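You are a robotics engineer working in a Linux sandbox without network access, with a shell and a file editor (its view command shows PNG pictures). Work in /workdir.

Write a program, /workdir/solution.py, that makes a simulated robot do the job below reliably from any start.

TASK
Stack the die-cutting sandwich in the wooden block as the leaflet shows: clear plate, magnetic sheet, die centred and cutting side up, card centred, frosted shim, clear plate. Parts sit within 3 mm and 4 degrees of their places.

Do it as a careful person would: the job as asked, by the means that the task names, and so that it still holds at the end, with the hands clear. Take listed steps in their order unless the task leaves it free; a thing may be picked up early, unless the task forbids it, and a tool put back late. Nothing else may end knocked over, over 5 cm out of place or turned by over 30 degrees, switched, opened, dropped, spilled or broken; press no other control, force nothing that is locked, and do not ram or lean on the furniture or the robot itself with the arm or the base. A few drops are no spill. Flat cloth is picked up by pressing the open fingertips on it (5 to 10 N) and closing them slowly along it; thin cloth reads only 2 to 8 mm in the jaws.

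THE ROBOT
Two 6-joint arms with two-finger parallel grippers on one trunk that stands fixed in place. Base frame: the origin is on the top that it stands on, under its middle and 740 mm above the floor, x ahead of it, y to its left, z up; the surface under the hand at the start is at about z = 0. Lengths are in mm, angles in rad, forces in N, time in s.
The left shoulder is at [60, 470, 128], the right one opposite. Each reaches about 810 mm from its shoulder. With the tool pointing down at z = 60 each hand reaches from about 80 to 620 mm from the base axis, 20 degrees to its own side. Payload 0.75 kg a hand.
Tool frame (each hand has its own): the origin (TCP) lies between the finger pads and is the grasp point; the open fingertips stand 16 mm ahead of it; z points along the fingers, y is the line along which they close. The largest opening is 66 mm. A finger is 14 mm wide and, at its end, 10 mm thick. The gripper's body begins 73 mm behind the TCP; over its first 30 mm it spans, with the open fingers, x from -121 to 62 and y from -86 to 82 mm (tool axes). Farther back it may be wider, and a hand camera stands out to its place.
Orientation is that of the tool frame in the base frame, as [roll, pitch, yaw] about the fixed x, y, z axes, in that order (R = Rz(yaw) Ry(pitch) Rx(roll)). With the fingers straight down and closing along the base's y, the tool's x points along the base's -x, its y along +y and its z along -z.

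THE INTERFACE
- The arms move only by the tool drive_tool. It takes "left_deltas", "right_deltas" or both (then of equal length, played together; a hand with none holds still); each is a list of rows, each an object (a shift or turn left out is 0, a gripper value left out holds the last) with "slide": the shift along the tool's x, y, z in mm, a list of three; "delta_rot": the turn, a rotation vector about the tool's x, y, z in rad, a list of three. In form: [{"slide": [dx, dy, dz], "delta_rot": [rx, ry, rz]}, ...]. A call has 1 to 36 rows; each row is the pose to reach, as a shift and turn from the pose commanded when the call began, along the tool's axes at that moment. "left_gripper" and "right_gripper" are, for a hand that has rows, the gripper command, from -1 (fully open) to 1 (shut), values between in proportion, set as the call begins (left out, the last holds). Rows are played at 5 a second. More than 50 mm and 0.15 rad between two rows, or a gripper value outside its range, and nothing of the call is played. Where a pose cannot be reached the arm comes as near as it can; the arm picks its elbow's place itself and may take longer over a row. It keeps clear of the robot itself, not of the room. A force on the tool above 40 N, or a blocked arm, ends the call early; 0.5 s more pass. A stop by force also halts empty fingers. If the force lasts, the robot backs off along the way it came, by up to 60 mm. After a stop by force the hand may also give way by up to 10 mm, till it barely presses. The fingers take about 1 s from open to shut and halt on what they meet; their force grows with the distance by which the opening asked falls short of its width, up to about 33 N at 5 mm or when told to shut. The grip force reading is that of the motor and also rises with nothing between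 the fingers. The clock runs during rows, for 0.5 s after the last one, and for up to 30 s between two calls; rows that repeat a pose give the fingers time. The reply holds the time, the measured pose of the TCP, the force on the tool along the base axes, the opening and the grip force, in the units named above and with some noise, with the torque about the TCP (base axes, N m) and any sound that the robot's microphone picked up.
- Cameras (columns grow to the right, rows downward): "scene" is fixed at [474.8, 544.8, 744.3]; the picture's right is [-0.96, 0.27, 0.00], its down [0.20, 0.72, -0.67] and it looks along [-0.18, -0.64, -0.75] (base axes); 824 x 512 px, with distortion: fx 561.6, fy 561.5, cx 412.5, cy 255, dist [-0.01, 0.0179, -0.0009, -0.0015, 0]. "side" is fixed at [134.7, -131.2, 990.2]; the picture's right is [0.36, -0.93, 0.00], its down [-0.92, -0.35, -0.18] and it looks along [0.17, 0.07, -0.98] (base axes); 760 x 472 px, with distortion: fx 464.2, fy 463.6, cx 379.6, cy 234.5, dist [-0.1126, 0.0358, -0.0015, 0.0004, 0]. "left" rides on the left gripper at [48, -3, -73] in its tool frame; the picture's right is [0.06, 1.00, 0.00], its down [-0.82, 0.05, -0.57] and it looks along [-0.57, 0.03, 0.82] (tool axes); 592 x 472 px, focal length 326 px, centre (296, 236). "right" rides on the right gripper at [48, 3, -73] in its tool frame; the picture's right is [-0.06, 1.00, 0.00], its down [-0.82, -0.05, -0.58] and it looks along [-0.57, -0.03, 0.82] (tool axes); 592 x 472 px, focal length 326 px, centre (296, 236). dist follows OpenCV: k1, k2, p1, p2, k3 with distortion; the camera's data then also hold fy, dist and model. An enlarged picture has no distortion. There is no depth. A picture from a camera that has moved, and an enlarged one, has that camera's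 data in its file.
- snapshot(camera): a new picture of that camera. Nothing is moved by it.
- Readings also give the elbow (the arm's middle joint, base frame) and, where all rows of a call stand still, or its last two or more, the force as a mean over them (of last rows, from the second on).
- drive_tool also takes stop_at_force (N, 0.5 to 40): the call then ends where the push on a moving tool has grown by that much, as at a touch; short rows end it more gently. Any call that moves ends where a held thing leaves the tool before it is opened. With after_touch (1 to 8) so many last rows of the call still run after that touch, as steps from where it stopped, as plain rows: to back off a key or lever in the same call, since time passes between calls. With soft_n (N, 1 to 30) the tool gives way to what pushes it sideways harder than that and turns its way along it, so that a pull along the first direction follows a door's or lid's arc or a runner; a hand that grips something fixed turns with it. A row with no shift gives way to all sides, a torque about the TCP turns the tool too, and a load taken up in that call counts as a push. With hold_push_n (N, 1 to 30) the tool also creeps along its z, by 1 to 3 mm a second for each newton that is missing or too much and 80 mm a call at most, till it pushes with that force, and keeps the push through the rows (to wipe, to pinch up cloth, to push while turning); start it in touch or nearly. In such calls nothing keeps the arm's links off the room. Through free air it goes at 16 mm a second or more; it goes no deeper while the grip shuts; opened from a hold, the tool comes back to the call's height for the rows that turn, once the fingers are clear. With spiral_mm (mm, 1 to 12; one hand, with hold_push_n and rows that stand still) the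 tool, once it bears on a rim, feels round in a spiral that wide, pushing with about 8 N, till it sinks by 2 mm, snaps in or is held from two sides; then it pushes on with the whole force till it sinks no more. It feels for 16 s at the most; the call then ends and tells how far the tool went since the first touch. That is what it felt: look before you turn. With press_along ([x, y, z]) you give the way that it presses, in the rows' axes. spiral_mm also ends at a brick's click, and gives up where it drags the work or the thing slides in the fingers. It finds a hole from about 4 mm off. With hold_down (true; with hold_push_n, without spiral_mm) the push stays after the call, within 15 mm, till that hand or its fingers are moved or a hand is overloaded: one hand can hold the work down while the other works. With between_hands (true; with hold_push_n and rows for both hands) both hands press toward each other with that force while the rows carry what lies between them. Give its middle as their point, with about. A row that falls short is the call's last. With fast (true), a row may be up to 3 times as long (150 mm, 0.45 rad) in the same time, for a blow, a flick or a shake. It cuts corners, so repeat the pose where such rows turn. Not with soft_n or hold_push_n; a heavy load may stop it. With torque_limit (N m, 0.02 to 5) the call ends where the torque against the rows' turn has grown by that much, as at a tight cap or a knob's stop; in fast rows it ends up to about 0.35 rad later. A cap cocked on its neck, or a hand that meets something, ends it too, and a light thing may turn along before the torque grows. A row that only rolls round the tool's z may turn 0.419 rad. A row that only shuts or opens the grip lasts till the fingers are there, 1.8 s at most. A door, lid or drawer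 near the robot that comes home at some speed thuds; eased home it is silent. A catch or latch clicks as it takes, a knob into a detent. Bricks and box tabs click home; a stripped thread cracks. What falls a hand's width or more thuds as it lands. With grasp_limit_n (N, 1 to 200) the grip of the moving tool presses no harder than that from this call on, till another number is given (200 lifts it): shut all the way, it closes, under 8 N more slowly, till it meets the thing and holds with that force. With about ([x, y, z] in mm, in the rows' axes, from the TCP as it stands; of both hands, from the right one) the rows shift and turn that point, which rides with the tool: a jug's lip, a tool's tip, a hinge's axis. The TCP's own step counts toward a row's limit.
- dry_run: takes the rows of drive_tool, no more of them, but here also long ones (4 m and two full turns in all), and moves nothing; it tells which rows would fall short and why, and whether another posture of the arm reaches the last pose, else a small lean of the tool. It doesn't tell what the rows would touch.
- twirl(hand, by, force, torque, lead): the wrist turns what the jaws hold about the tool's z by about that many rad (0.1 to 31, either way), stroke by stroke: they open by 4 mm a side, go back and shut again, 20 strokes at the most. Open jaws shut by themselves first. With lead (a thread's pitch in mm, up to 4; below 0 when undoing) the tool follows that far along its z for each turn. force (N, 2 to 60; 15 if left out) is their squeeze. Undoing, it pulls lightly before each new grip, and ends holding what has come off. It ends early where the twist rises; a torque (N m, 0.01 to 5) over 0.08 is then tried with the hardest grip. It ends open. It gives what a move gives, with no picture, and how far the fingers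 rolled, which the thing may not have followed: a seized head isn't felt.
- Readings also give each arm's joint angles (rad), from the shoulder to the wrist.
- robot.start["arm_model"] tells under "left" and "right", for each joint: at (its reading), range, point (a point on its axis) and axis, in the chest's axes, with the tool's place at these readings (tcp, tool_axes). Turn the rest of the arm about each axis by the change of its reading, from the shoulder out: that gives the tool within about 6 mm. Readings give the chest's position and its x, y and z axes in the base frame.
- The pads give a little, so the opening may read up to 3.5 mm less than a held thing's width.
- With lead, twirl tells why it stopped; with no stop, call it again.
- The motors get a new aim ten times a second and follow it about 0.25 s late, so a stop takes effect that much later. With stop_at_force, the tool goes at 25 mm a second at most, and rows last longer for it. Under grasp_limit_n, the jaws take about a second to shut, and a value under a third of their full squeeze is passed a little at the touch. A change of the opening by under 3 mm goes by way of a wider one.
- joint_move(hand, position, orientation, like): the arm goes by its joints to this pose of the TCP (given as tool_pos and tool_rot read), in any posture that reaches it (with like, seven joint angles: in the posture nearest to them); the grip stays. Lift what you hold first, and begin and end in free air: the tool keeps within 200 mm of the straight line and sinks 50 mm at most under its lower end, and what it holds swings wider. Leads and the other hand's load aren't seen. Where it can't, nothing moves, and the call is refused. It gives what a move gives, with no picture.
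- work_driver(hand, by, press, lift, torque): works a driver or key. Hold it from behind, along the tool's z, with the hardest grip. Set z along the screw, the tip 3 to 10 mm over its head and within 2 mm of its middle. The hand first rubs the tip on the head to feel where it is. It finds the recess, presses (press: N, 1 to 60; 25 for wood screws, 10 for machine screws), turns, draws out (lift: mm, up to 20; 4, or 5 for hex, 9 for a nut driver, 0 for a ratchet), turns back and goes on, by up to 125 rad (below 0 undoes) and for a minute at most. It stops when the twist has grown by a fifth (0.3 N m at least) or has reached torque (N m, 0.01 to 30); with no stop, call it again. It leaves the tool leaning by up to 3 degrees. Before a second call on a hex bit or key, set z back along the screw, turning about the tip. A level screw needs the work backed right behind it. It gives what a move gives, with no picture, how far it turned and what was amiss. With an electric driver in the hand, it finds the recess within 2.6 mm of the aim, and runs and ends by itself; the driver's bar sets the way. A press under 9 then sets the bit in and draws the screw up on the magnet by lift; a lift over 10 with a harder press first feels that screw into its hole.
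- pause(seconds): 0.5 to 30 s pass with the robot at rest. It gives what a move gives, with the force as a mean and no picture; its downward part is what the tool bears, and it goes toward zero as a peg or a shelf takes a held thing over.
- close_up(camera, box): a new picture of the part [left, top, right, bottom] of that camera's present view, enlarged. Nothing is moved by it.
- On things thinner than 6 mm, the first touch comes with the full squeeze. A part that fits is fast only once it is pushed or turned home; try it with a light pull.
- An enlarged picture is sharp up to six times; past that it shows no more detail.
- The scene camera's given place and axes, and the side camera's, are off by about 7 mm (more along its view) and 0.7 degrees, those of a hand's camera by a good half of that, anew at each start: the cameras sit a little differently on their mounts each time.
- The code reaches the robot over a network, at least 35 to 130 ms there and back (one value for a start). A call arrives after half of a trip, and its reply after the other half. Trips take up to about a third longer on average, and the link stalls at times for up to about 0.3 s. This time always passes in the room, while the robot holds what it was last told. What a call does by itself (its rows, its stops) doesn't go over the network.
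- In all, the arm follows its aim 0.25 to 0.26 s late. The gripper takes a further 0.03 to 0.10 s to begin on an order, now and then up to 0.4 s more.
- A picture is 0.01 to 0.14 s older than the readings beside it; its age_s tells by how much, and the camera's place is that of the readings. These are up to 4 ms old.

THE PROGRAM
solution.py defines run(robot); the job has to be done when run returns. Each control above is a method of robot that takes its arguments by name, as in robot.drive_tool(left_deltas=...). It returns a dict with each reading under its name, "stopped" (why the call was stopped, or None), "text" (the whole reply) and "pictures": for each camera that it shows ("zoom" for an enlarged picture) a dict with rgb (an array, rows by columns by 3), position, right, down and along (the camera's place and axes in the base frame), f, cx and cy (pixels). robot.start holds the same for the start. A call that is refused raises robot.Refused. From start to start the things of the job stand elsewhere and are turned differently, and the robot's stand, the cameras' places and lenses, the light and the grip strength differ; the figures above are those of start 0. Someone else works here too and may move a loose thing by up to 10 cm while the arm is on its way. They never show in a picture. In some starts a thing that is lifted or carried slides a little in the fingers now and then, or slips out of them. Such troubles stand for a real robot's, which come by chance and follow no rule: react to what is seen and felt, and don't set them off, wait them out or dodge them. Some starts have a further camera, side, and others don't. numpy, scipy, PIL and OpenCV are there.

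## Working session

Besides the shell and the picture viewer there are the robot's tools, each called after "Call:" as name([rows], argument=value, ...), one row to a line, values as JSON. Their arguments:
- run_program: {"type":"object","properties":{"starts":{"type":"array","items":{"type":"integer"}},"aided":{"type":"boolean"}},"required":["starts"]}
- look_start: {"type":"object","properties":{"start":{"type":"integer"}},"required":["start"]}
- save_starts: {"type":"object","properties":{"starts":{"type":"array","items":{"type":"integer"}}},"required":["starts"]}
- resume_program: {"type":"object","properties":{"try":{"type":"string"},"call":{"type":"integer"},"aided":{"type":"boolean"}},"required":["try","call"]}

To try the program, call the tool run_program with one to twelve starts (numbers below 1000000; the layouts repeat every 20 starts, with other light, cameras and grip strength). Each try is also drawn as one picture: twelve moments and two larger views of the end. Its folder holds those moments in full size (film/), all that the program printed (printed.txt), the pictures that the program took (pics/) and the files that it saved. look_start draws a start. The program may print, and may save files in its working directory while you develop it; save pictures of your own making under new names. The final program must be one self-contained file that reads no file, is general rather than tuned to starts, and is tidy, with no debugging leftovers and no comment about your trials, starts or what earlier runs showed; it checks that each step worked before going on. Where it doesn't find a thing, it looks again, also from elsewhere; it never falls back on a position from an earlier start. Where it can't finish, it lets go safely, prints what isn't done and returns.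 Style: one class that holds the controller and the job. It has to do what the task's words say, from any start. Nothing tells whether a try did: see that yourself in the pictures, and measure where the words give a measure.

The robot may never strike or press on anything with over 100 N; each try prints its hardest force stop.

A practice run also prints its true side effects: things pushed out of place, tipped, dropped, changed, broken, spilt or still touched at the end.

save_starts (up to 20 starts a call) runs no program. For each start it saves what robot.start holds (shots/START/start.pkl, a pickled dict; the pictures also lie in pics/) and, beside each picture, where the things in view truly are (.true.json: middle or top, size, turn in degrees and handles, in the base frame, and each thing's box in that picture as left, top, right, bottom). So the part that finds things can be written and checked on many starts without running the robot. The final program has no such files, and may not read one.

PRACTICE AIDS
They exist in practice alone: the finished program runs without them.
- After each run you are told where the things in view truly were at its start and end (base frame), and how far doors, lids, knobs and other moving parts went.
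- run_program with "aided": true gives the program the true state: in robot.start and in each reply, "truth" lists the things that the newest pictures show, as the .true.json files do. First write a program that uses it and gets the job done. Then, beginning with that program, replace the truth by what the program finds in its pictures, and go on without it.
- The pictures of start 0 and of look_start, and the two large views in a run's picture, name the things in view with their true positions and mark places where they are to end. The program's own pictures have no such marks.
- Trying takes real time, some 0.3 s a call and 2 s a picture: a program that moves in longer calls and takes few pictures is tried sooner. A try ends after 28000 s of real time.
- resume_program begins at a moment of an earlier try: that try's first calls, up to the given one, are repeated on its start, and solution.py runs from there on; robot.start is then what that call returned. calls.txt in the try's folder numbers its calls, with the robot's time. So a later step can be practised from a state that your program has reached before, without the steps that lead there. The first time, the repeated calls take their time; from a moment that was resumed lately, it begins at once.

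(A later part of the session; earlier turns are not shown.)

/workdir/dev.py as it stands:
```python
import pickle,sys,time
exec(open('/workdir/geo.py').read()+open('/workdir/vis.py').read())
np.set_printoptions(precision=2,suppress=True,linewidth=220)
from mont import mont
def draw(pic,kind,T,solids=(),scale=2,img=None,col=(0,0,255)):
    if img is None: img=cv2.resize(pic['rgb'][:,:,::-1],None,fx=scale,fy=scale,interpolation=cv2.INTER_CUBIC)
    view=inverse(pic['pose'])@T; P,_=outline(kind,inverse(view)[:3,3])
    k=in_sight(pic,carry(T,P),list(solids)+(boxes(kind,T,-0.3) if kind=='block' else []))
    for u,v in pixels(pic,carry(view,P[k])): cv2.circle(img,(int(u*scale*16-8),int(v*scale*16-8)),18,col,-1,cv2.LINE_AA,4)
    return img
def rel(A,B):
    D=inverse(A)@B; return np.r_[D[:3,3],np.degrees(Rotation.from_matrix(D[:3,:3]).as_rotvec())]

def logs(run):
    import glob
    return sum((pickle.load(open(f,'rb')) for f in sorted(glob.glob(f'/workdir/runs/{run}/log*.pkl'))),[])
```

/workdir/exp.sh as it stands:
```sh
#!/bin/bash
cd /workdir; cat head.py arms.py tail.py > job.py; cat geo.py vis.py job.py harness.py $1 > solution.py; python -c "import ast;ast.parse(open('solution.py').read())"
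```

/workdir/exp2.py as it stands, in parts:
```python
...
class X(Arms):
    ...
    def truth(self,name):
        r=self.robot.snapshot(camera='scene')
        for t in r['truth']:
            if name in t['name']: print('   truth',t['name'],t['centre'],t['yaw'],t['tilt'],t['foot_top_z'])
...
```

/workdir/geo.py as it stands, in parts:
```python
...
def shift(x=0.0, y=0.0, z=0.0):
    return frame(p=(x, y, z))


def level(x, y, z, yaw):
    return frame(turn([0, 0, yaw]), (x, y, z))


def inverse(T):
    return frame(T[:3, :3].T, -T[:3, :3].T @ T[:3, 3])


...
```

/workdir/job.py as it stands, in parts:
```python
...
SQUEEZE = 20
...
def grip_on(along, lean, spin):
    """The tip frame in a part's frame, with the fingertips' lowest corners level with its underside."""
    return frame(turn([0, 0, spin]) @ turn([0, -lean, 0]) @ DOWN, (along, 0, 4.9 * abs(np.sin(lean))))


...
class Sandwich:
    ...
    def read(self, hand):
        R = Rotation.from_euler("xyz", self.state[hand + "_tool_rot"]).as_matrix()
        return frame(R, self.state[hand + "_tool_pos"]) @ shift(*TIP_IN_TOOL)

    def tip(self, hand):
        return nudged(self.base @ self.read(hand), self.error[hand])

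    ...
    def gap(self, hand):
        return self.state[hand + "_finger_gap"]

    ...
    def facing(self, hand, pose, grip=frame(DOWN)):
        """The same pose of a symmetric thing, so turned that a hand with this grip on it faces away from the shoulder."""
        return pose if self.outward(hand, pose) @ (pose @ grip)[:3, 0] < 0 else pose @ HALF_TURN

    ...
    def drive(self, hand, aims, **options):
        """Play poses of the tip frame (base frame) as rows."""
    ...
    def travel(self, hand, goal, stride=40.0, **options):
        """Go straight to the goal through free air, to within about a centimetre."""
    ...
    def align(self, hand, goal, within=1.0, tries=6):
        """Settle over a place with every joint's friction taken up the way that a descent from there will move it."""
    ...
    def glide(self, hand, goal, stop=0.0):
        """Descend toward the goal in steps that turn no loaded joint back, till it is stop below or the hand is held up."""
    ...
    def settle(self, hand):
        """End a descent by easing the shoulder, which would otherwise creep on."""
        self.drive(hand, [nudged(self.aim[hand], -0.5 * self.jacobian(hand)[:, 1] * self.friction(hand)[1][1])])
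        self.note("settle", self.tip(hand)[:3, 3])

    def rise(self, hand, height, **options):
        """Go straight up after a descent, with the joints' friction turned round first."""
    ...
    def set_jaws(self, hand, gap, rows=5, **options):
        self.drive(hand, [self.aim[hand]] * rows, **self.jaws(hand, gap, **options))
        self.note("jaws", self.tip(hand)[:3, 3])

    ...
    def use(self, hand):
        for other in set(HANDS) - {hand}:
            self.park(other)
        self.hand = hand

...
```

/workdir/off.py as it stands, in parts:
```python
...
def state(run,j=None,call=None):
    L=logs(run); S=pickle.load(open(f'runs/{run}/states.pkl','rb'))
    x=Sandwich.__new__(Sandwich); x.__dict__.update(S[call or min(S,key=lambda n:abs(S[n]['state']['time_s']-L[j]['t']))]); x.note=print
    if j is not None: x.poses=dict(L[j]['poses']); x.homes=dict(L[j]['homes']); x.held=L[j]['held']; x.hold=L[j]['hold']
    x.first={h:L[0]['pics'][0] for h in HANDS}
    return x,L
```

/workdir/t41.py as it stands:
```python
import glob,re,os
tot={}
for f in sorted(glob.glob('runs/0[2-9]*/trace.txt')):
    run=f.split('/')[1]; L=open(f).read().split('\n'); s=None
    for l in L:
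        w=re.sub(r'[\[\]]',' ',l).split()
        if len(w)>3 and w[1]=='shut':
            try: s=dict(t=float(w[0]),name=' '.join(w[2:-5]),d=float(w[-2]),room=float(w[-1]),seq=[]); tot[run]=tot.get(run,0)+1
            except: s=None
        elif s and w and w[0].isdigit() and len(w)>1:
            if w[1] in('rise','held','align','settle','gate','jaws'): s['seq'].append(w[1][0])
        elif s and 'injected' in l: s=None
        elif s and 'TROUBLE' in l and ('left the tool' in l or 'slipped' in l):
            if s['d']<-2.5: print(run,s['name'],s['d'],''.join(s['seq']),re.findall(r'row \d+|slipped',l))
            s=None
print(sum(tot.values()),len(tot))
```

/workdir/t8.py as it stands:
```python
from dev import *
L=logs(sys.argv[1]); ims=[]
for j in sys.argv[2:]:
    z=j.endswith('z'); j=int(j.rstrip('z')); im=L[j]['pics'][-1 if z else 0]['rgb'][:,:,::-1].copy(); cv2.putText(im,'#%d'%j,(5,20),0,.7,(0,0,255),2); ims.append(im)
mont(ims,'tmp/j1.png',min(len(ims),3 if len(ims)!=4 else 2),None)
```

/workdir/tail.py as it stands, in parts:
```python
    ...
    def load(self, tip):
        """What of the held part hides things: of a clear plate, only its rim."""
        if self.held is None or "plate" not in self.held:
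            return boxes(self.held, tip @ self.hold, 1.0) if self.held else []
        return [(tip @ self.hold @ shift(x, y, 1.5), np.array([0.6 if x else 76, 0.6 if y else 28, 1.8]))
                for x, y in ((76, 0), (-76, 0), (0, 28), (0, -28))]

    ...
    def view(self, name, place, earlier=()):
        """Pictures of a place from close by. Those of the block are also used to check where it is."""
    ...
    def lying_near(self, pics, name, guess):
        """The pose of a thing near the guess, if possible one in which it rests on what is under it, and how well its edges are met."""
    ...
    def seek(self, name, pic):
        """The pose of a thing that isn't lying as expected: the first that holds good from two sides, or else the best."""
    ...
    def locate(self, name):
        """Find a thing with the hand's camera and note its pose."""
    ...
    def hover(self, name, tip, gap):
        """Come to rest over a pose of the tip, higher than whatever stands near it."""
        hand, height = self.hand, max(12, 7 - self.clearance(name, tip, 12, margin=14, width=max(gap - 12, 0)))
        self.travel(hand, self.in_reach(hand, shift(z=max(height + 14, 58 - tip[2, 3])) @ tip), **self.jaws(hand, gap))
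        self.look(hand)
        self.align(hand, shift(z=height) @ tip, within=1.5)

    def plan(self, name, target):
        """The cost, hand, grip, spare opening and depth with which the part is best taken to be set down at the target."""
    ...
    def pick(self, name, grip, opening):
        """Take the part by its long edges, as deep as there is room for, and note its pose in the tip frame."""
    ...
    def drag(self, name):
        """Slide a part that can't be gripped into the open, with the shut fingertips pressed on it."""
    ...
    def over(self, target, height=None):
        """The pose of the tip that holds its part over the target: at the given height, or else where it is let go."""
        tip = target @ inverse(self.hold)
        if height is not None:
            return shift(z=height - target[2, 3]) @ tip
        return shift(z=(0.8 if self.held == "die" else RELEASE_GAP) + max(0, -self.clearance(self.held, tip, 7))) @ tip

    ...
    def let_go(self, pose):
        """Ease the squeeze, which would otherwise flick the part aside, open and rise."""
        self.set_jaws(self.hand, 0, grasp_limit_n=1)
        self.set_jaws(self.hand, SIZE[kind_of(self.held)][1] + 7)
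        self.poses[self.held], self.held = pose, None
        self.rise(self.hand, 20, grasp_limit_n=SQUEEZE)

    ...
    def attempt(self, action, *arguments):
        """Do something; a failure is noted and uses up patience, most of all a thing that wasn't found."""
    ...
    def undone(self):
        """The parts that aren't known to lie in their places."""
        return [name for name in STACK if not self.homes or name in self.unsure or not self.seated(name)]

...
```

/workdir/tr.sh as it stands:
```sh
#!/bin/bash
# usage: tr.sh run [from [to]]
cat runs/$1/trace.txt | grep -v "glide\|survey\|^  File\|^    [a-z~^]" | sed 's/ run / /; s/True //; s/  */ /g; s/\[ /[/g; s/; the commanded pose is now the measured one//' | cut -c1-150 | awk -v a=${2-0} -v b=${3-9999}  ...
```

```bash
cd /workdir && python - <<'E'
import glob,re
for f in sorted(glob.glob('runs/04*/trace.txt')):
    L=open(f).read().split('\n')
    for i,l in enumerate(L):
        m=re.match(r'(\d+) shut (\D+) ([\d.]+) \[(.*)\] ([\d.]+)',l)
        if m and float(m[5])<1.3:
            out='?'
            for k in L[i+1:i+80]:
                if 'TROUBLE' in k: out='LOST '+k[-45:]; break
                if ' settle ' in k: out='ok'; break
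            prev=[k for k in L[:i] if ' plan ' in k][-1]
            print(f[5:17],m[1],m[2],m[3],m[4].split()[-1],out[:30],'|',re.sub(r'\s+',' ',prev)[-52:-12])
E
```

```text
045_start200 409 die 39.6 0.38 ok |  plan die 8.2 right [0. 0. 0.] [0. 0.] -
045_start212 230 die 39.7 -0.5 ok |  plan die 7.57 left [0. 0. 0.] [0. 0.] -
045_start221 254 die 39.9 0.11 ok | 3 plan die 7.51 left [0. 0. 0.] [0. 0.] 
045_start227 260 die 39.6 0.06 ok |  plan die 7.56 left [0. 0. 0.] [0. 0.] -
045_start228 236 die 39.7 0.1 ok | 5 plan die 7.5 left [0. 0. 0.] [0. 0.] -
045_start233 372 die 39.7 0.24 ok | 9 plan die 7.62 left [0. 0. 0.] [0. 0.] 
046_start302 632 magnet 52.5 0.02 LOST l; the commanded pose is  | .98 right [-0. -2.34 -7.75] [ 0. -16.8] 
046_start302 739 magnet 55.3 -0. ok | n magnet 7.52 right [-0. 0. 0.] [0. 0.] 
046_start302 897 die 39.2 0.34 ok |  plan die 7.56 left [0. 0. 0.] [0. 0.] -
046_start305 593 die 39.8 0.22 ok | plan die 11.52 left [0. 0. 0.] [0. 0.] -
046_start305 764 card 50.9 0.64 LOST l; the commanded pose is  | an card 8.52 left [-3.8 0. 0. ] [0. 0.] 
046_start305 809 card 50.0 -0.74 ok | an card 8.52 left [-3.8 0. 0. ] [0. 0.] 
046_start305 867 die 40.0 0.22 ok | 45 plan die 7.5 left [0. 0. 0.] [0. 0.] 
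046_start310 483 magnet 53.3 0.04 LOST l; the commanded pose is  | ight [ 1.49 -2.92 -7.58] [ 9.46 -18.85] 
046_start313 497 die 39.9 0.33 ok | 8 plan die 7.98 left [0. 0. 0.] [0. 0.] 
046_start313 779 die 39.7 0.41 ok | 2.0 left [ 0. -0. -0.11] [ 0.08 -0.3 ] -
046_start313 924 magnet 55.0 0.34 ok | gnet 16.04 right [-15.2 0. 0. ] [0. 0.] 
046_start313 1085 die 39.9 0.2 ok | 2 plan die 7.61 left [0. 0. 0.] [0. 0.] 
046_start313 1222 die 39.6 0.62 ok |  8.06 left [-0. -0. -0.07] [-0.2 -0.05] 
046_start313 1504 die 39.9 0.14 ok | 3 plan die 7.59 left [0. 0. 0.] [0. 0.] 
046_start313 1959 shim 55.0 0.48 ok | plan shim 7.58 left [-0. 0. 0.] [0. 0.] 
046_start318 565 magnet 53.1 0.64 LOST l; the commanded pose is  | 5 right [-7.6 -2.76 -8.34] [ 0. -18.28] 
046_start318 830 magnet 52.9 0.35 LOST l; the commanded pose is  | 0 right [-7.6 -1.97 -7.16] [ 0. -15.38] 
046_start318 945 magnet 55.1 0.21 ok | magnet 8.35 right [-7.6 0. 0. ] [0. 0.] 
046_start318 1132 die 39.5 -0.63 ok |  plan die 7.63 left [0. 0. 0.] [0. 0.] -
047_start402 251 die 39.5 0.25 ok |  plan die 7.65 right [0. 0. 0.] [0. 0.] 
047_start403 228 die 39.8 0.72 ok |  plan die 7.65 left [0. 0. 0.] [0. 0.] -
047_start411 194 magnet 52.8 0.27 LOST l; the commanded pose is  | 9.9 right [-15.2 2.18 -7.5 ] [ 0. 16.2] 
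047_start411 257 magnet 54.0 0.44 LOST l; the commanded pose is  | 9.15 right [-15.2 1. -5.19] [ 0. 10.87] 
047_start411 318 magnet 55.4 0.39 LOST l; the commanded pose is  | gnet 10.85 right [-15.2 0. 0. ] [0. 0.] 
047_start411 373 magnet 55.5 0.09 LOST l; the commanded pose is  | magnet 8.34 right [-7.6 0. 0. ] [0. 0.] 
047_start411 428 magnet 55.3 0.42 LOST l; the commanded pose is  | magnet 8.34 right [-7.6 0. 0. ] [0. 0.] 
047_start411 579 die 39.6 -0.11 ok |  plan die 7.57 left [0. 0. 0.] [0. 0.] -
047_start416 238 die 39.7 0.47 LOST l; the commanded pose is  |  plan die 7.59 left [0. 0. 0.] [0. 0.] -
047_start416 268 die 39.9 1.63 ok | 2 plan die 7.6 left [0. 0. 0.] [0. 0.] -
```

```bash
cd /workdir && cat > e9.py <<'E'


LIMIT = 2600
def experiment(x):
    global SQUEEZE
    while x.undone()[0] == 'lower plate':
        x.attempt(x.step)
    name = 'magnet'
    x.use('right'); x.locate(name)
    x.homes[name + ' spot'] = None; del x.homes[name + ' spot']
    spot = level(-10, -200, 0, np.pi / 2)
    _, hand, grip, opening, _ = x.plan(name, spot)
    x.use(hand); x.pick(name, grip, opening)
    def put():
        target = x.facing(hand, spot, inverse(x.hold))
        x.travel(hand, x.over(target, 30), stride=25)
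        x.align(hand, shift(z=14) @ x.over(target), within=2)
        x.glide(hand, x.over(target)); x.settle(hand); x.let_go(target)
    x.rise(hand, 40); put()
    variants = [(20, 0), (5, 0), (33, 0), (20, 5), (5, 5), (10, 0), (33, 5), (10, 5)] * 2
    for squeeze, push in variants:
        try:
            pics = x.view(name, x.poses[name])
            pose, share = x.lying_near(pics[:1], name, x.poses[name])
            if share < 0.7:
                pose = x.seek(name, pics[0])
            x.poses[name] = pose
            if pose[2, 3] > 0.6:
                print('RESULT leaning', pose[:3, 3]); x.drag(name); continue
            grip = grip_on(0, 0, 0)
            pose = x.facing(hand, pose, grip)
            x.hover(name, pose @ grip, 66)
            x.glide(hand, shift(z=-1) @ pose @ grip); x.settle(hand)
            x.held = name
            if push:
                x.drive(hand, [x.aim[hand]] * 5, hold_push_n=push)
                x.set_jaws(hand, 0, rows=10, grasp_limit_n=squeeze, hold_push_n=push)
            else:
                x.set_jaws(hand, 0, rows=10, grasp_limit_n=squeeze)
            x.hold = inverse(x.tip(hand)) @ pose; x.hold[1, 3] = 0
            z = x.tip(hand)[2, 3]; gap = x.gap(hand)
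            if push:
                x.aim[hand] = x.aim[hand]
            stage = 'rise'
            x.rise(hand, 25)
            t0 = x.state['time_s']
            for k in range(6):
                stage = 'travel %d' % k
                x.travel(hand, shift(x=0, y=(40, -40)[k % 2]) @ x.over(pose, 25), stride=25)
            stage = 'put'
            put()
            print('RESULT', squeeze, push, 'ok', round(z, 2), gap)
        except RuntimeError as e:
            print('RESULT', squeeze, push, 'LOST', stage, round(z, 2), gap, str(e)[25:70])
            x.attempt(x.recover)
    print([l for l in []])
E
./exp.sh e9.py
```

```text
(no output)
```

Call:
run_program(starts=[410,405], aided=true)

```text
start 410: the program ran to its end; ended at 1088 s after 556 calls; force stops 0; side effects: none; picture: runs/048_start410/film.png
truly, at the start (base frame, mm): lay-up block middle [225.0, 70.0, 31.0], turned -90.0 degrees; narrow cutting plate middle [195.0, 280.0, 19.0], turned -90.0 degrees; narrow magnetic sheet middle [325.0, -140.0, 18.0], turned -90.0 degrees; snowflake die middle [345.0, 130.0, 18.0], turned -90.0 degrees; card panel middle [345.0, 25.0, 18.0], turned -90.0 degrees; narrow frosted shim middle [325.0, 280.0, 18.0], turned -90.0 degrees; narrow cutting plate middle [195.0, -140.0, 19.0], turned -90.0 degrees; green project board middle [270.0, 70.0, 9.0], turned -90.0 degrees; sandwich leaflet middle [544.0, 53.0, 133.0], turned -89.0 degrees
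truly, at the end (base frame, mm): lay-up block middle [247.0, 79.0, 31.0], turned -86.0 degrees; narrow cutting plate middle [205.0, 289.0, 19.0], turned -87.0 degrees; narrow magnetic sheet middle [280.0, -90.0, 10.0], turned -86.0 degrees; snowflake die middle [363.0, 147.0, 18.0], turned -87.0 degrees; card panel middle [369.0, 43.0, 18.0], turned -87.0 degrees; narrow frosted shim middle [334.0, 296.0, 18.0], turned -87.0 degrees; narrow cutting plate middle [247.0, 79.0, 37.0], turned -86.0 degrees; green project board middle [293.0, 84.0, 9.0], turned -87.0 degrees; sandwich leaflet middle [548.0, 55.0, 133.0], turned -88.0 degrees
39.9
RESULT 33 0 ok 7.74 0.0
RESULT 20 5 ok 1.04 0.0
RESULT 5 5 ok 1.19 0.0
RESULT 10 0 ok 7.7 23.7
RESULT 33 5 ok 1.16 0.1
RESULT 10 5 ok 0.88 0.0
[]

start 405: the program ran to its end; ended at 982 s after 520 calls; force stops 0; side effects: none; picture: runs/048_start405/film.png
truly, at the start (base frame, mm): lay-up block middle [202.0, 20.0, 31.0], turned -174.0 degrees; narrow cutting plate middle [197.0, 284.0, 19.0], turned -91.0 degrees; narrow magnetic sheet middle [322.0, -137.0, 18.0], turned -91.0 degrees; snowflake die middle [345.0, 132.0, 18.0], turned -91.0 degrees; card panel middle [344.0, 27.0, 18.0], turned -91.0 degrees; narrow frosted shim middle [327.0, 283.0, 18.0], turned -91.0 degrees; narrow cutting plate middle [192.0, -136.0, 19.0], turned -91.0 degrees; green project board middle [269.0, 73.0, 9.0], turned -91.0 degrees; sandwich leaflet middle [537.0, 70.0, 133.0], turned -90.0 degrees
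truly, at the end (base frame, mm): lay-up block middle [211.0, 25.0, 31.0], turned -173.0 degrees; narrow cutting plate middle [202.0, 288.0, 19.0], turned -90.0 degrees; narrow magnetic sheet middle [250.0, -92.0, 10.0], turned -90.0 degrees; snowflake die middle [352.0, 139.0, 18.0], turned -90.0 degrees; card panel middle [353.0, 34.0, 18.0], turned -90.0 degrees; narrow frosted shim middle [332.0, 289.0, 18.0], turned -90.0 degrees; narrow cutting plate middle [211.0, 24.0, 37.0], turned -173.0 degrees; green project board middle [278.0, 79.0, 9.0], turned -90.0 degrees; sandwich leaflet middle [537.0, 70.0, 133.0], turned -90.0 degrees
33.3
RESULT 33 0 ok 7.73 0.2
RESULT 20 5 ok 0.73 0.3
RESULT 5 5 ok 0.93 0.0
RESULT 10 0 ok 7.34 0.0
RESULT 33 5 ok 0.67 0.0
RESULT 10 5 ok 0.72 0.0
[]
```

```bash
cd /workdir && grep RESULT runs/048_start410/trace.txt runs/048_start405/trace.txt; ./tr.sh 048_start410 110 330 | grep -v "align\|options" | cut -c1-140
```

```text
runs/048_start410/trace.txt:RESULT 20 0 LOST put -0.18 55.3 : stopped in row 3 (right hand): the held thi
runs/048_start410/trace.txt:RESULT 5 0 LOST rise -0.09 55.6 : stopped in row 6 (right hand): the held thi
runs/048_start410/trace.txt:RESULT 33 0 LOST put 0.01 54.9 : stopped in row 2 (right hand): the held thi
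runs/048_start410/trace.txt:RESULT 20 5 LOST travel 0 0.02 55.2 : stopped in row 4 (right hand): the held thi
runs/048_start410/trace.txt:RESULT leaning [ -18.46 -170.73    8.  ]
runs/048_start410/trace.txt:RESULT 10 0 ok 7.87 0.1
runs/048_start410/trace.txt:RESULT 33 5 ok 1.11 0.1
runs/048_start410/trace.txt:RESULT 10 5 ok 1.1 0.0
runs/048_start410/trace.txt:RESULT 20 0 ok 8.0 0.0
runs/048_start410/trace.txt:RESULT 5 0 ok 7.82 39.9
runs/048_start410/trace.txt:RESULT 33 0 ok 7.74 0.0
runs/048_start410/trace.txt:RESULT 20 5 ok 1.04 0.0
runs/048_start410/trace.txt:RESULT 5 5 ok 1.19 0.0
runs/048_start410/trace.txt:RESULT 10 0 ok 7.7 23.7
runs/048_start410/trace.txt:RESULT 33 5 ok 1.16 0.1
runs/048_start410/trace.txt:RESULT 10 5 ok 0.88 0.0
runs/048_start405/trace.txt:RESULT 20 0 LOST put 0.07 55.0 : stopped in row 3 (right hand): the held thi
runs/048_start405/trace.txt:RESULT 5 0 LOST rise -0.25 55.7 : stopped in row 6 (right hand): the held thi
runs/048_start405/trace.txt:RESULT 33 0 LOST put -0.1 54.8 : stopped in row 2 (right hand): the held thi
runs/048_start405/trace.txt:RESULT 20 5 LOST put -0.03 55.0 : stopped in row 3 (right hand): the held thi
runs/048_start405/trace.txt:RESULT 5 5 LOST rise 0.18 55.9 : stopped in row 7 (right hand): the held thi
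runs/048_start405/trace.txt:RESULT 10 0 LOST travel 1 -0.13 55.3 : stopped in row 5 (right hand): the held thi
runs/048_start405/trace.txt:RESULT 33 5 LOST travel 0 -0.19 54.8 : stopped in row 4 (right hand): the held thi
runs/048_start405/trace.txt:RESULT leaning [ -22.95 -161.71    8.1 ]
runs/048_start405/trace.txt:RESULT leaning [ -25.26 -166.01    7.96]
runs/048_start405/trace.txt:RESULT 5 0 ok 7.58 33.3
runs/048_start405/trace.txt:RESULT 33 0 ok 7.73 0.2
runs/048_start405/trace.txt:RESULT 20 5 ok 0.73 0.3
runs/048_start405/trace.txt:RESULT 5 5 ok 0.93 0.0
runs/048_start405/trace.txt:RESULT 10 0 ok 7.34 0.0
runs/048_start405/trace.txt:RESULT 33 5 ok 0.67 0.0
runs/048_start405/trace.txt:RESULT 10 5 ok 0.72 0.0
111 settle [-45.71 -11.83 27.19]
111 gate lower plate [0.57 0.77 2.21] [0.27 -0.21 -0.13]
 >> 60 drive_tool plate (0.0 0.0) z [35.0, 39.0] yaw 0 tilt 0
112 jaws [-45.37 -11.28 27.59]
114 jaws [-45.78 -11.93 27.49]
116 rise [-45.71 -9.17 50.5 ] 62.6
118 look #12 c64 locate view [-3.08 2.74 -2.25] [0.79 -2.79 3.93] tip [-47.55 -64.37 102.53] gap 65.8
118 recognise lower plate [-45.15 -1.46 26. ] [0. 0. -89.76] 0.89
118 OFFSET lower plate [0.06 0.02 0. 0. 0. 0.01] True
122 look #13 c66 locate view [-0.92 -0.4 -1.47] [-0.17 -2.71 4.72] tip [53.05 -253.92 73.2 ] gap 65.8
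122 recognise magnet [55.06 -209.74 8. ] [0. 0. -89.98] 0.9
122 plan magnet 0.02 right [-0. 0. 0.] [0. 0.] 180.0 12 7.0
124 look #14 c68 pick hover [-1.34 0.27 -1.45] [0.01 -2.76 4.73] tip [50.75 -217.11 58.87] gap 65.8
126 look #15 c70 experiment pick [-1.83 0.4 -1.06] [-0.03 -2.73 4.91] tip [53.93 -209.46 20.45] gap 65.8
126 hover magnet [55.08 -209.92 8. ] 0.93
135 settle [54.85 -210.28 0.37]
138 jaws [54.65 -210.28 0.37]
138 shut magnet 55.0 [-0.36 0.01 -7.63] 8.0
140 rise [55.01 -209.27 37.97] 55.0
150 settle [-10.04 -201.39 2.58]
151 jaws [-9.57 -201.83 2.58]
153 jaws [-10.36 -201.39 2.48]
155 rise [-10.14 -201.03 20.79] 62.8
156 look #16 c93 experiment view [-0.98 0.23 -1.4 ] [0.15 -2.72 4.65] tip [-13.48 -242.72 96.46] gap 65.6
158 look #17 c95 experiment hover [-1.59 1.1 -1.51] [0.38 -2.74 4.79] tip [-12.7 -207.32 57.11] gap 65.6
172 settle [-10.27 -200.91 -0.27]
175 jaws [-9.14 -200.44 -0.18]
177 rise [-10.46 -201.78 17.75] 55.3
197 settle [-9.62 -200.1 2.43]
 !! 124 drive_tool stopped in row 3 (right hand): the held thing left the tool []
RESULT 20 0 LOST put -0.18 55.3 : stopped in row 3 (right hand): the held thi
201 look #18 c127 experiment view [-1.04 -0.03 -1.36] [0.19 -2.85 4.56] tip [-9.85 -240.66 102.6 ] gap 66.0
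204 look #19 c129 experiment hover [-1.66 1.17 -1.31] [0.31 -2.76 4.81] tip [-11.65 -204.14 59.33] gap 66.0
214 settle [-10.72 -200.79 0.33]
217 jaws [-8.84 -201.25 -0.09]
 !! 139 drive_tool stopped in row 6 (right hand): the held thing left the tool []
RESULT 5 0 LOST rise -0.09 55.6 : stopped in row 6 (right hand): the held thi
222 look #20 c142 experiment view [-1.2 0.1 -1.4] [0.15 -2.75 4.58] tip [-10.46 -241.63 98.15] gap 65.5
224 look #21 c144 experiment hover [-1.53 0.92 -1.31] [0.39 -2.75 4.83] tip [-13.82 -207.12 56.14] gap 65.5
237 settle [-11.55 -202.48 0.21]
240 jaws [-12.48 -202.86 0.01]
242 rise [-14.56 -207.5 19.66] 54.9
262 settle [-9.59 -199.56 2.51]
 !! 171 drive_tool stopped in row 2 (right hand): the held thing left the tool []
RESULT 33 0 LOST put 0.01 54.9 : stopped in row 2 (right hand): the held thi
265 look #22 c174 experiment view [-1.32 0.25 -1.57] [0.07 -2.75 4.6 ] tip [-10.67 -238.71 100.47] gap 66.0
268 look #23 c176 experiment hover [-1.82 1.03 -1.41] [0.36 -2.68 4.82] tip [-12.61 -202.81 59.43] gap 66.0
278 settle [-10.55 -200.41 0.24]
282 jaws [-9.61 -200.24 0.02]
284 rise [-12.19 -203.03 20.47] 54.8
 !! 188 drive_tool stopped in row 4 (right hand): the held thing left the tool []
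RESULT 20 5 LOST travel 0 0.02 55.2 : stopped in row 4 (right hand): the held thi
289 look #24 c191 experiment view [-1.59 0.66 -1.4 ] [0.3 -2.77 4.51] tip [-9.33 -200.72 102.46] gap 66.0
289 seek magnet 1 [-18.6 -170.72 7.99] [4.77 -4.83 89.16] 0.75
304 look #25 c193 seek view [-2.35 1.89 -1.51] [0.83 -2.69 4.45] tip [-75.4 -186.53 102.32] gap 66.0
304 seek magnet 2 [-18.46 -170.73 8. ] [4.77 -4.84 89.08] 0.78
RESULT leaning [-18.46 -170.73 8. ]
304 DRAG magnet right [-11.58 -3.15 0. ] [-18.47 -170.84 8.99]
315 look #26 c195 drag hover [-2.26 1.25 -1.43] [0.45 -2.7 4.71] tip [-21.39 -174.79 59.6 ] gap 25.6
```

```bash
cd /workdir && ./tr.sh 048_start410 315 460 | grep -v "align\|options" | cut -c1-140; python - <<'E'
import pickle
for run in ('048_start410','048_start405'):
    t0,T=pickle.load(open(f'runs/{run}/truth.pkl','rb')); last=None;row=[]
    for n,name,t,things,*_ in T:
        b=[(x['centre'][:2],x['yaw']) for x in things if 'board' in x['name']]
        if b and b!=last: row.append((n,t,b[0])); last=b
    print(run,row[:14])
E
python t8.py 048_start410 25 27 28 29
```

```text
315 look #26 c195 drag hover [-2.26 1.25 -1.43] [0.45 -2.7 4.71] tip [-21.39 -174.79 59.6 ] gap 25.6
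335 look #27 c209 experiment view [-1.3 1.17 -1.59] [0.41 -2.8 4.61] tip [-28.79 -214.08 103.19] gap 65.7
337 look #28 c211 experiment hover [-2.28 1.39 -1.58] [0.4 -2.71 4.67] tip [-21.7 -178.09 59.78] gap 65.7
 >> 216 drive_tool plate (-1.0 0.0) z [35.0, 38.0] yaw 0 tilt 0
344 settle [-22.65 -172.22 8.16]
 >> 217 drive_tool block (231.0, 71.0, 31.0, -89.0, 0)
 >> 217 drive_tool plate (-0.0 -1.0) z [35.0, 38.0] yaw 0 tilt 0
352 jaws [-40.94 -166.59 7.87]
354 rise [-24.7 -174.25 22.7 ] 0.1
373 settle [-10.1 -193.46 10.39]
375 jaws [-10.33 -193.76 10.19]
377 jaws [-10.76 -193.76 9.99]
379 rise [-10.43 -193.34 28.99] 62.6
RESULT 10 0 ok 7.87 0.1
380 look #29 c237 experiment view [-10.97 -2.91 -1.21] [0.05 -2.76 3.62] tip [-19.01 -243.42 104.15] gap 65.6
380 seek magnet 1 [-23.1 -172.8 0. ] [0. 0. -89.69] 0.83
396 look #30 c239 seek view [-11.21 -0.17 -1.36] [0.74 -2.77 3.54] tip [-79.89 -191.48 107.54] gap 65.6
396 seek magnet 2 [-23.08 -172.72 0. ] [0. 0. -89.72] 0.93
407 look #31 c241 experiment hover [-10.79 -1.79 -1.53] [0.44 -2.67 3.85] tip [-25.88 -176.46 62.37] gap 65.6
415 settle [-22.11 -172.31 8.09]
420 jaws [-26.46 -170.84 1.11]
422 rise [-27.36 -171.86 22.74] 0.1
443 settle [-10.11 -197.96 2.94]
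444 jaws [-10.01 -198.03 2.83]
447 jaws [-9.74 -198.1 2.73]
448 rise [-10.06 -198.1 22.93] 62.9
RESULT 33 5 ok 1.11 0.1
450 look #32 c270 experiment view [-10.84 -3.35 -1.44] [0.03 -2.76 3.66] tip [-10.48 -241.87 106.92] gap 66.2
450 seek magnet 1 [-23.07 -172.77 0. ] [0. 0. -89.74] 0.7
048_start410 [(1, None, ([270.0, 70.0], -90.0)), (217, 351.8, ([276.0, 74.0], -89.0)), (313, 559.0, ([285.0, 79.0], -88.0)), (375, 697.8, ([293.0, 83.0], -87.0)), (472, 915.6, ([293.0, 84.0], -87.0))]
048_start405 [(1, None, ([269.0, 73.0], -91.0)), (94, 170.3, ([270.0, 73.0], -91.0)), (123, 209.6, ([270.0, 74.0], -91.0)), (332, 544.7, ([275.0, 77.0], -90.0)), (433, 790.9, ([278.0, 79.0], -90.0))]
```

View /workdir/tmp/j1.png

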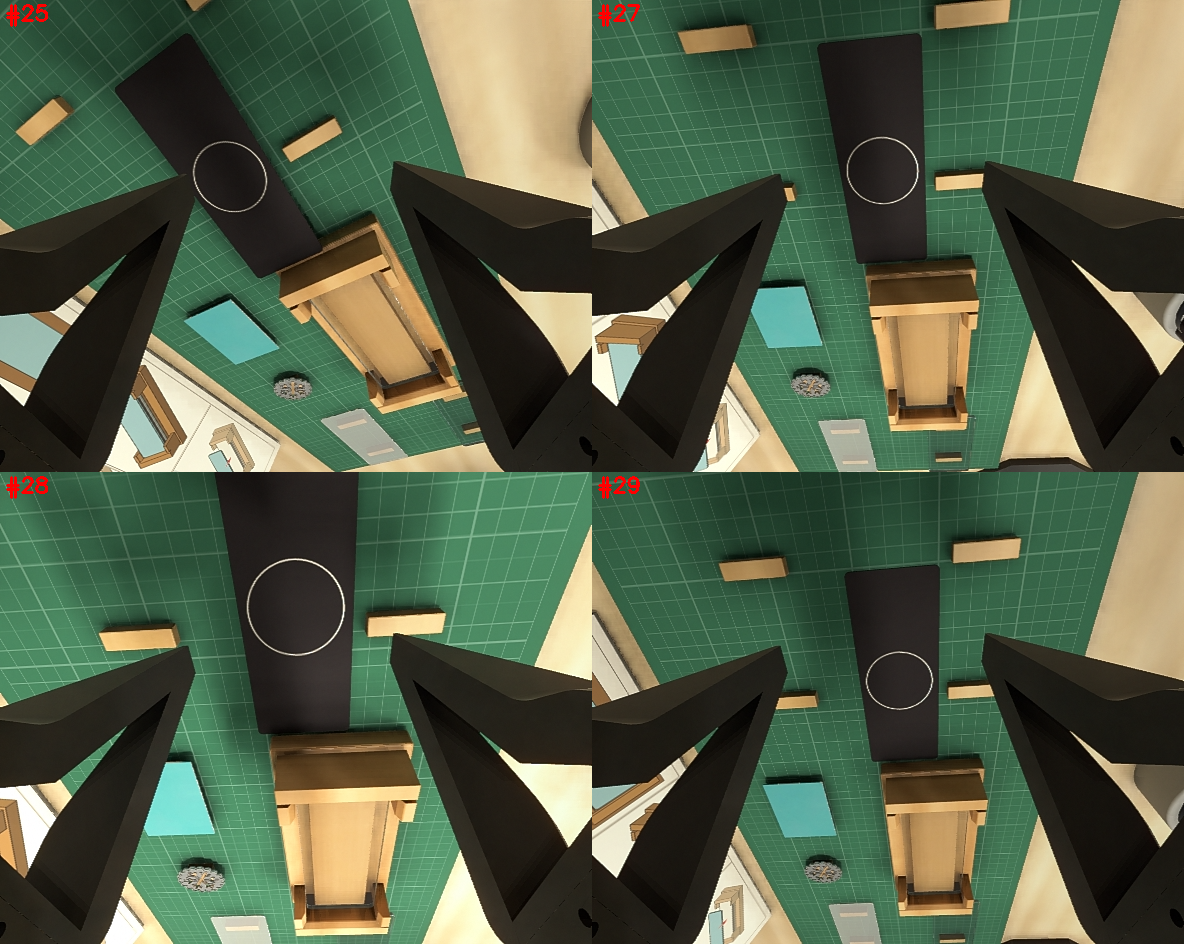

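```bash
cd /workdir && python t41.py 2>&1 | tail -40; ./exp.sh /dev/null
```

```text
033_start8 magnet -8.45 r ['row 9']
046_start305 upper plate -4.92  ['row 10']
046_start310 magnet -6.83 r ['row 1']
046_start310 magnet -2.78 r ['row 12']
047_start411 magnet -7.31 r ['row 10']
047_start411 upper plate -6.45 r ['row 12']
047_start411 upper plate -5.69 rhaahr ['row 10']
498 55
```

Call:
run_program(starts=[404,504,501,509,513,519,507,508], aided=true)

```text
start 404: the program ran to its end; ended at 464 s after 263 calls; force stops 0; side effects: none; picture: runs/049_start404/film.png
truly, at the start (base frame, mm): lay-up block middle [262.0, 98.0, 29.0], turned -19.0 degrees; narrow cutting plate middle [286.0, 271.0, 19.0], turned -92.0 degrees; narrow magnetic sheet middle [404.0, -152.0, 18.0], turned -92.0 degrees; snowflake die middle [432.0, 117.0, 18.0], turned -92.0 degrees; card panel middle [429.0, 12.0, 18.0], turned -92.0 degrees; narrow frosted shim middle [416.0, 267.0, 18.0], turned -92.0 degrees; narrow cutting plate middle [275.0, -149.0, 19.0], turned -92.0 degrees; green project board middle [355.0, 59.0, 9.0], turned -92.0 degrees; sandwich leaflet middle [641.0, 72.0, 133.0], turned -92.0 degrees
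truly, at the end (base frame, mm): lay-up block middle [261.0, 98.0, 29.0], turned -19.0 degrees; narrow cutting plate middle [260.0, 99.0, 44.0], turned -19.0 degrees; narrow magnetic sheet middle [260.0, 99.0, 38.0], turned -19.0 degrees; snowflake die middle [261.0, 98.0, 39.0], turned 161.0 degrees; card panel middle [260.0, 100.0, 41.0], turned -20.0 degrees; narrow frosted shim middle [261.0, 97.0, 42.0], turned -19.0 degrees; narrow cutting plate middle [261.0, 98.0, 35.0], turned -19.0 degrees
not done: []

start 504: the program ran to its end; ended at 407 s after 244 calls; force stops 0; side effects: none; picture: runs/049_start504/film.png
truly, at the start (base frame, mm): lay-up block middle [262.0, 98.0, 29.0], turned -20.0 degrees; narrow cutting plate middle [286.0, 271.0, 19.0], turned -92.0 degrees; narrow magnetic sheet middle [404.0, -153.0, 18.0], turned -92.0 degrees; snowflake die middle [432.0, 117.0, 18.0], turned -92.0 degrees; card panel middle [429.0, 12.0, 18.0], turned -92.0 degrees; narrow frosted shim middle [416.0, 267.0, 18.0], turned -92.0 degrees; narrow cutting plate middle [274.0, -149.0, 19.0], turned -92.0 degrees; green project board middle [355.0, 59.0, 9.0], turned -92.0 degrees; sandwich leaflet middle [641.0, 72.0, 133.0], turned -92.0 degrees
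truly, at the end (base frame, mm): lay-up block middle [262.0, 98.0, 29.0], turned -20.0 degrees; narrow cutting plate middle [262.0, 98.0, 44.0], turned -19.0 degrees; narrow magnetic sheet middle [261.0, 98.0, 38.0], turned -20.0 degrees; snowflake die middle [260.0, 98.0, 39.0], turned 161.0 degrees; card panel middle [260.0, 98.0, 41.0], turned -20.0 degrees; narrow frosted shim middle [262.0, 98.0, 42.0], turned -19.0 degrees; narrow cutting plate middle [261.0, 98.0, 35.0], turned -19.0 degrees
not done: []

start 501: the program ran to its end; ended at 428 s after 266 calls; force stops 0; side effects: none; picture: runs/049_start501/film.png
truly, at the start (base frame, mm): lay-up block middle [166.0, 103.0, 31.0], turned -26.0 degrees; narrow cutting plate middle [185.0, 295.0, 19.0], turned -95.0 degrees; narrow magnetic sheet middle [278.0, -135.0, 18.0], turned -95.0 degrees; snowflake die middle [322.0, 132.0, 18.0], turned -95.0 degrees; card panel middle [312.0, 28.0, 18.0], turned -95.0 degrees; narrow frosted shim middle [315.0, 283.0, 18.0], turned -95.0 degrees; narrow cutting plate middle [149.0, -124.0, 19.0], turned -95.0 degrees; green project board middle [242.0, 79.0, 9.0], turned -95.0 degrees; sandwich leaflet middle [539.0, 180.0, 133.0], turned -91.0 degrees
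truly, at the end (base frame, mm): lay-up block middle [167.0, 104.0, 31.0], turned -25.0 degrees; narrow cutting plate middle [167.0, 105.0, 45.0], turned -26.0 degrees; narrow magnetic sheet middle [167.0, 105.0, 39.0], turned -25.0 degrees; snowflake die middle [167.0, 105.0, 40.0], turned 154.0 degrees; card panel middle [167.0, 106.0, 42.0], turned -24.0 degrees; narrow frosted shim middle [167.0, 104.0, 43.0], turned -25.0 degrees; narrow cutting plate middle [167.0, 104.0, 37.0], turned -26.0 degrees
not done: []

start 509: the program ran to its end; ended at 444 s after 284 calls; force stops 0; side effects: none; picture: runs/049_start509/film.png
truly, at the start (base frame, mm): lay-up block middle [201.0, 49.0, 31.0], turned 171.0 degrees; narrow cutting plate middle [195.0, 280.0, 19.0], turned -90.0 degrees; narrow magnetic sheet middle [325.0, -140.0, 18.0], turned -90.0 degrees; snowflake die middle [345.0, 130.0, 18.0], turned -90.0 degrees; card panel middle [345.0, 25.0, 18.0], turned -90.0 degrees; narrow frosted shim middle [325.0, 280.0, 18.0], turned -90.0 degrees; narrow cutting plate middle [195.0, -140.0, 19.0], turned -90.0 degrees; green project board middle [270.0, 70.0, 9.0], turned -90.0 degrees; sandwich leaflet middle [538.0, 56.0, 133.0], turned -89.0 degrees
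truly, at the end (base frame, mm): lay-up block middle [202.0, 48.0, 31.0], turned 171.0 degrees; narrow cutting plate middle [201.0, 48.0, 45.0], turned -9.0 degrees; narrow magnetic sheet middle [202.0, 48.0, 39.0], turned 171.0 degrees; snowflake die middle [202.0, 48.0, 40.0], turned 170.0 degrees; card panel middle [201.0, 49.0, 42.0], turned -9.0 degrees; narrow frosted shim middle [202.0, 49.0, 43.0], turned -9.0 degrees; narrow cutting plate middle [202.0, 48.0, 37.0], turned 172.0 degrees
not done: []

start 513: the program ran to its end; ended at 414 s after 293 calls; force stops 0; side effects: none; picture: runs/049_start513/film.png
truly, at the start (base frame, mm): lay-up block middle [263.0, 64.0, 31.0], turned 134.0 degrees; narrow cutting plate middle [282.0, 255.0, 19.0], turned -96.0 degrees; narrow magnetic sheet middle [368.0, -176.0, 18.0], turned -96.0 degrees; snowflake die middle [415.0, 90.0, 18.0], turned -96.0 degrees; card panel middle [405.0, -14.0, 18.0], turned -96.0 degrees; narrow frosted shim middle [411.0, 242.0, 18.0], turned -96.0 degrees; narrow cutting plate middle [238.0, -163.0, 19.0], turned -96.0 degrees; green project board middle [335.0, 38.0, 9.0], turned -96.0 degrees; sandwich leaflet middle [634.0, 21.0, 133.0], turned -89.0 degrees
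truly, at the end (base frame, mm): lay-up block middle [262.0, 63.0, 31.0], turned 134.0 degrees; narrow cutting plate middle [262.0, 63.0, 45.0], turned -45.0 degrees; narrow magnetic sheet middle [262.0, 64.0, 39.0], turned -46.0 degrees; snowflake die middle [260.0, 62.0, 40.0], turned 135.0 degrees; card panel middle [262.0, 64.0, 42.0], turned -46.0 degrees; narrow frosted shim middle [262.0, 62.0, 43.0], turned -45.0 degrees; narrow cutting plate middle [262.0, 63.0, 37.0], turned -46.0 degrees
not done: []

start 519: the program ran to its end; ended at 441 s after 302 calls; force stops 0; side effects: none; picture: runs/049_start519/film.png
truly, at the start (base frame, mm): lay-up block middle [225.0, 38.0, 31.0], turned 76.0 degrees; narrow cutting plate middle [274.0, 256.0, 19.0], turned -90.0 degrees; narrow magnetic sheet middle [405.0, -164.0, 18.0], turned -90.0 degrees; snowflake die middle [425.0, 106.0, 18.0], turned -90.0 degrees; card panel middle [425.0, 1.0, 18.0], turned -90.0 degrees; narrow frosted shim middle [404.0, 256.0, 18.0], turned -90.0 degrees; narrow cutting plate middle [275.0, -164.0, 19.0], turned -90.0 degrees; green project board middle [350.0, 46.0, 9.0], turned -90.0 degrees; sandwich leaflet middle [632.0, 66.0, 133.0], turned -92.0 degrees
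truly, at the end (base frame, mm): lay-up block middle [227.0, 43.0, 31.0], turned 76.0 degrees; narrow cutting plate middle [227.0, 43.0, 45.0], turned -104.0 degrees; narrow magnetic sheet middle [228.0, 43.0, 39.0], turned -104.0 degrees; snowflake die middle [226.0, 44.0, 40.0], turned -103.0 degrees; card panel middle [228.0, 43.0, 42.0], turned -104.0 degrees; narrow frosted shim middle [227.0, 43.0, 43.0], turned -104.0 degrees; narrow cutting plate middle [227.0, 43.0, 37.0], turned -104.0 degrees
not done: []

start 507: the program ran to its end; ended at 381 s after 263 calls; force stops 0; side effects: none; picture: runs/049_start507/film.png
truly, at the start (base frame, mm): lay-up block middle [221.0, 19.0, 31.0], turned -99.0 degrees; narrow cutting plate middle [182.0, 209.0, 19.0], turned -90.0 degrees; narrow magnetic sheet middle [315.0, -210.0, 18.0], turned -90.0 degrees; snowflake die middle [333.0, 60.0, 18.0], turned -90.0 degrees; card panel middle [334.0, -45.0, 18.0], turned -90.0 degrees; narrow frosted shim middle [312.0, 210.0, 18.0], turned -90.0 degrees; narrow cutting plate middle [185.0, -211.0, 19.0], turned -90.0 degrees; green project board middle [259.0, 0.0, 9.0], turned -90.0 degrees; sandwich leaflet middle [535.0, 11.0, 133.0], turned -87.0 degrees
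truly, at the end (base frame, mm): lay-up block middle [221.0, 19.0, 31.0], turned -99.0 degrees; narrow cutting plate middle [221.0, 20.0, 45.0], turned -99.0 degrees; narrow magnetic sheet middle [221.0, 19.0, 39.0], turned -99.0 degrees; snowflake die middle [220.0, 19.0, 40.0], turned -98.0 degrees; card panel middle [220.0, 20.0, 42.0], turned -98.0 degrees; narrow frosted shim middle [221.0, 19.0, 43.0], turned -98.0 degrees; narrow cutting plate middle [220.0, 19.0, 37.0], turned -99.0 degrees
not done: []

start 508: the program ran to its end; ended at 384 s after 254 calls; force stops 0; side effects: none; picture: runs/049_start508/film.png
truly, at the start (base frame, mm): lay-up block middle [200.0, 84.0, 31.0], turned 58.0 degrees; narrow cutting plate middle [195.0, 280.0, 19.0], turned -90.0 degrees; narrow magnetic sheet middle [325.0, -140.0, 18.0], turned -90.0 degrees; snowflake die middle [345.0, 130.0, 18.0], turned -90.0 degrees; card panel middle [345.0, 25.0, 18.0], turned -90.0 degrees; narrow frosted shim middle [325.0, 280.0, 18.0], turned -90.0 degrees; narrow cutting plate middle [195.0, -140.0, 19.0], turned -90.0 degrees; green project board middle [270.0, 70.0, 9.0], turned -90.0 degrees; sandwich leaflet middle [542.0, 143.0, 133.0], turned -88.0 degrees
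truly, at the end (base frame, mm): lay-up block middle [200.0, 84.0, 31.0], turned 57.0 degrees; narrow cutting plate middle [200.0, 83.0, 45.0], turned -123.0 degrees; narrow magnetic sheet middle [199.0, 84.0, 39.0], turned -122.0 degrees; snowflake die middle [200.0, 84.0, 40.0], turned -123.0 degrees; card panel middle [200.0, 82.0, 42.0], turned -123.0 degrees; narrow frosted shim middle [200.0, 84.0, 43.0], turned -123.0 degrees; narrow cutting plate middle [199.0, 84.0, 37.0], turned -123.0 degrees
not done: []
```

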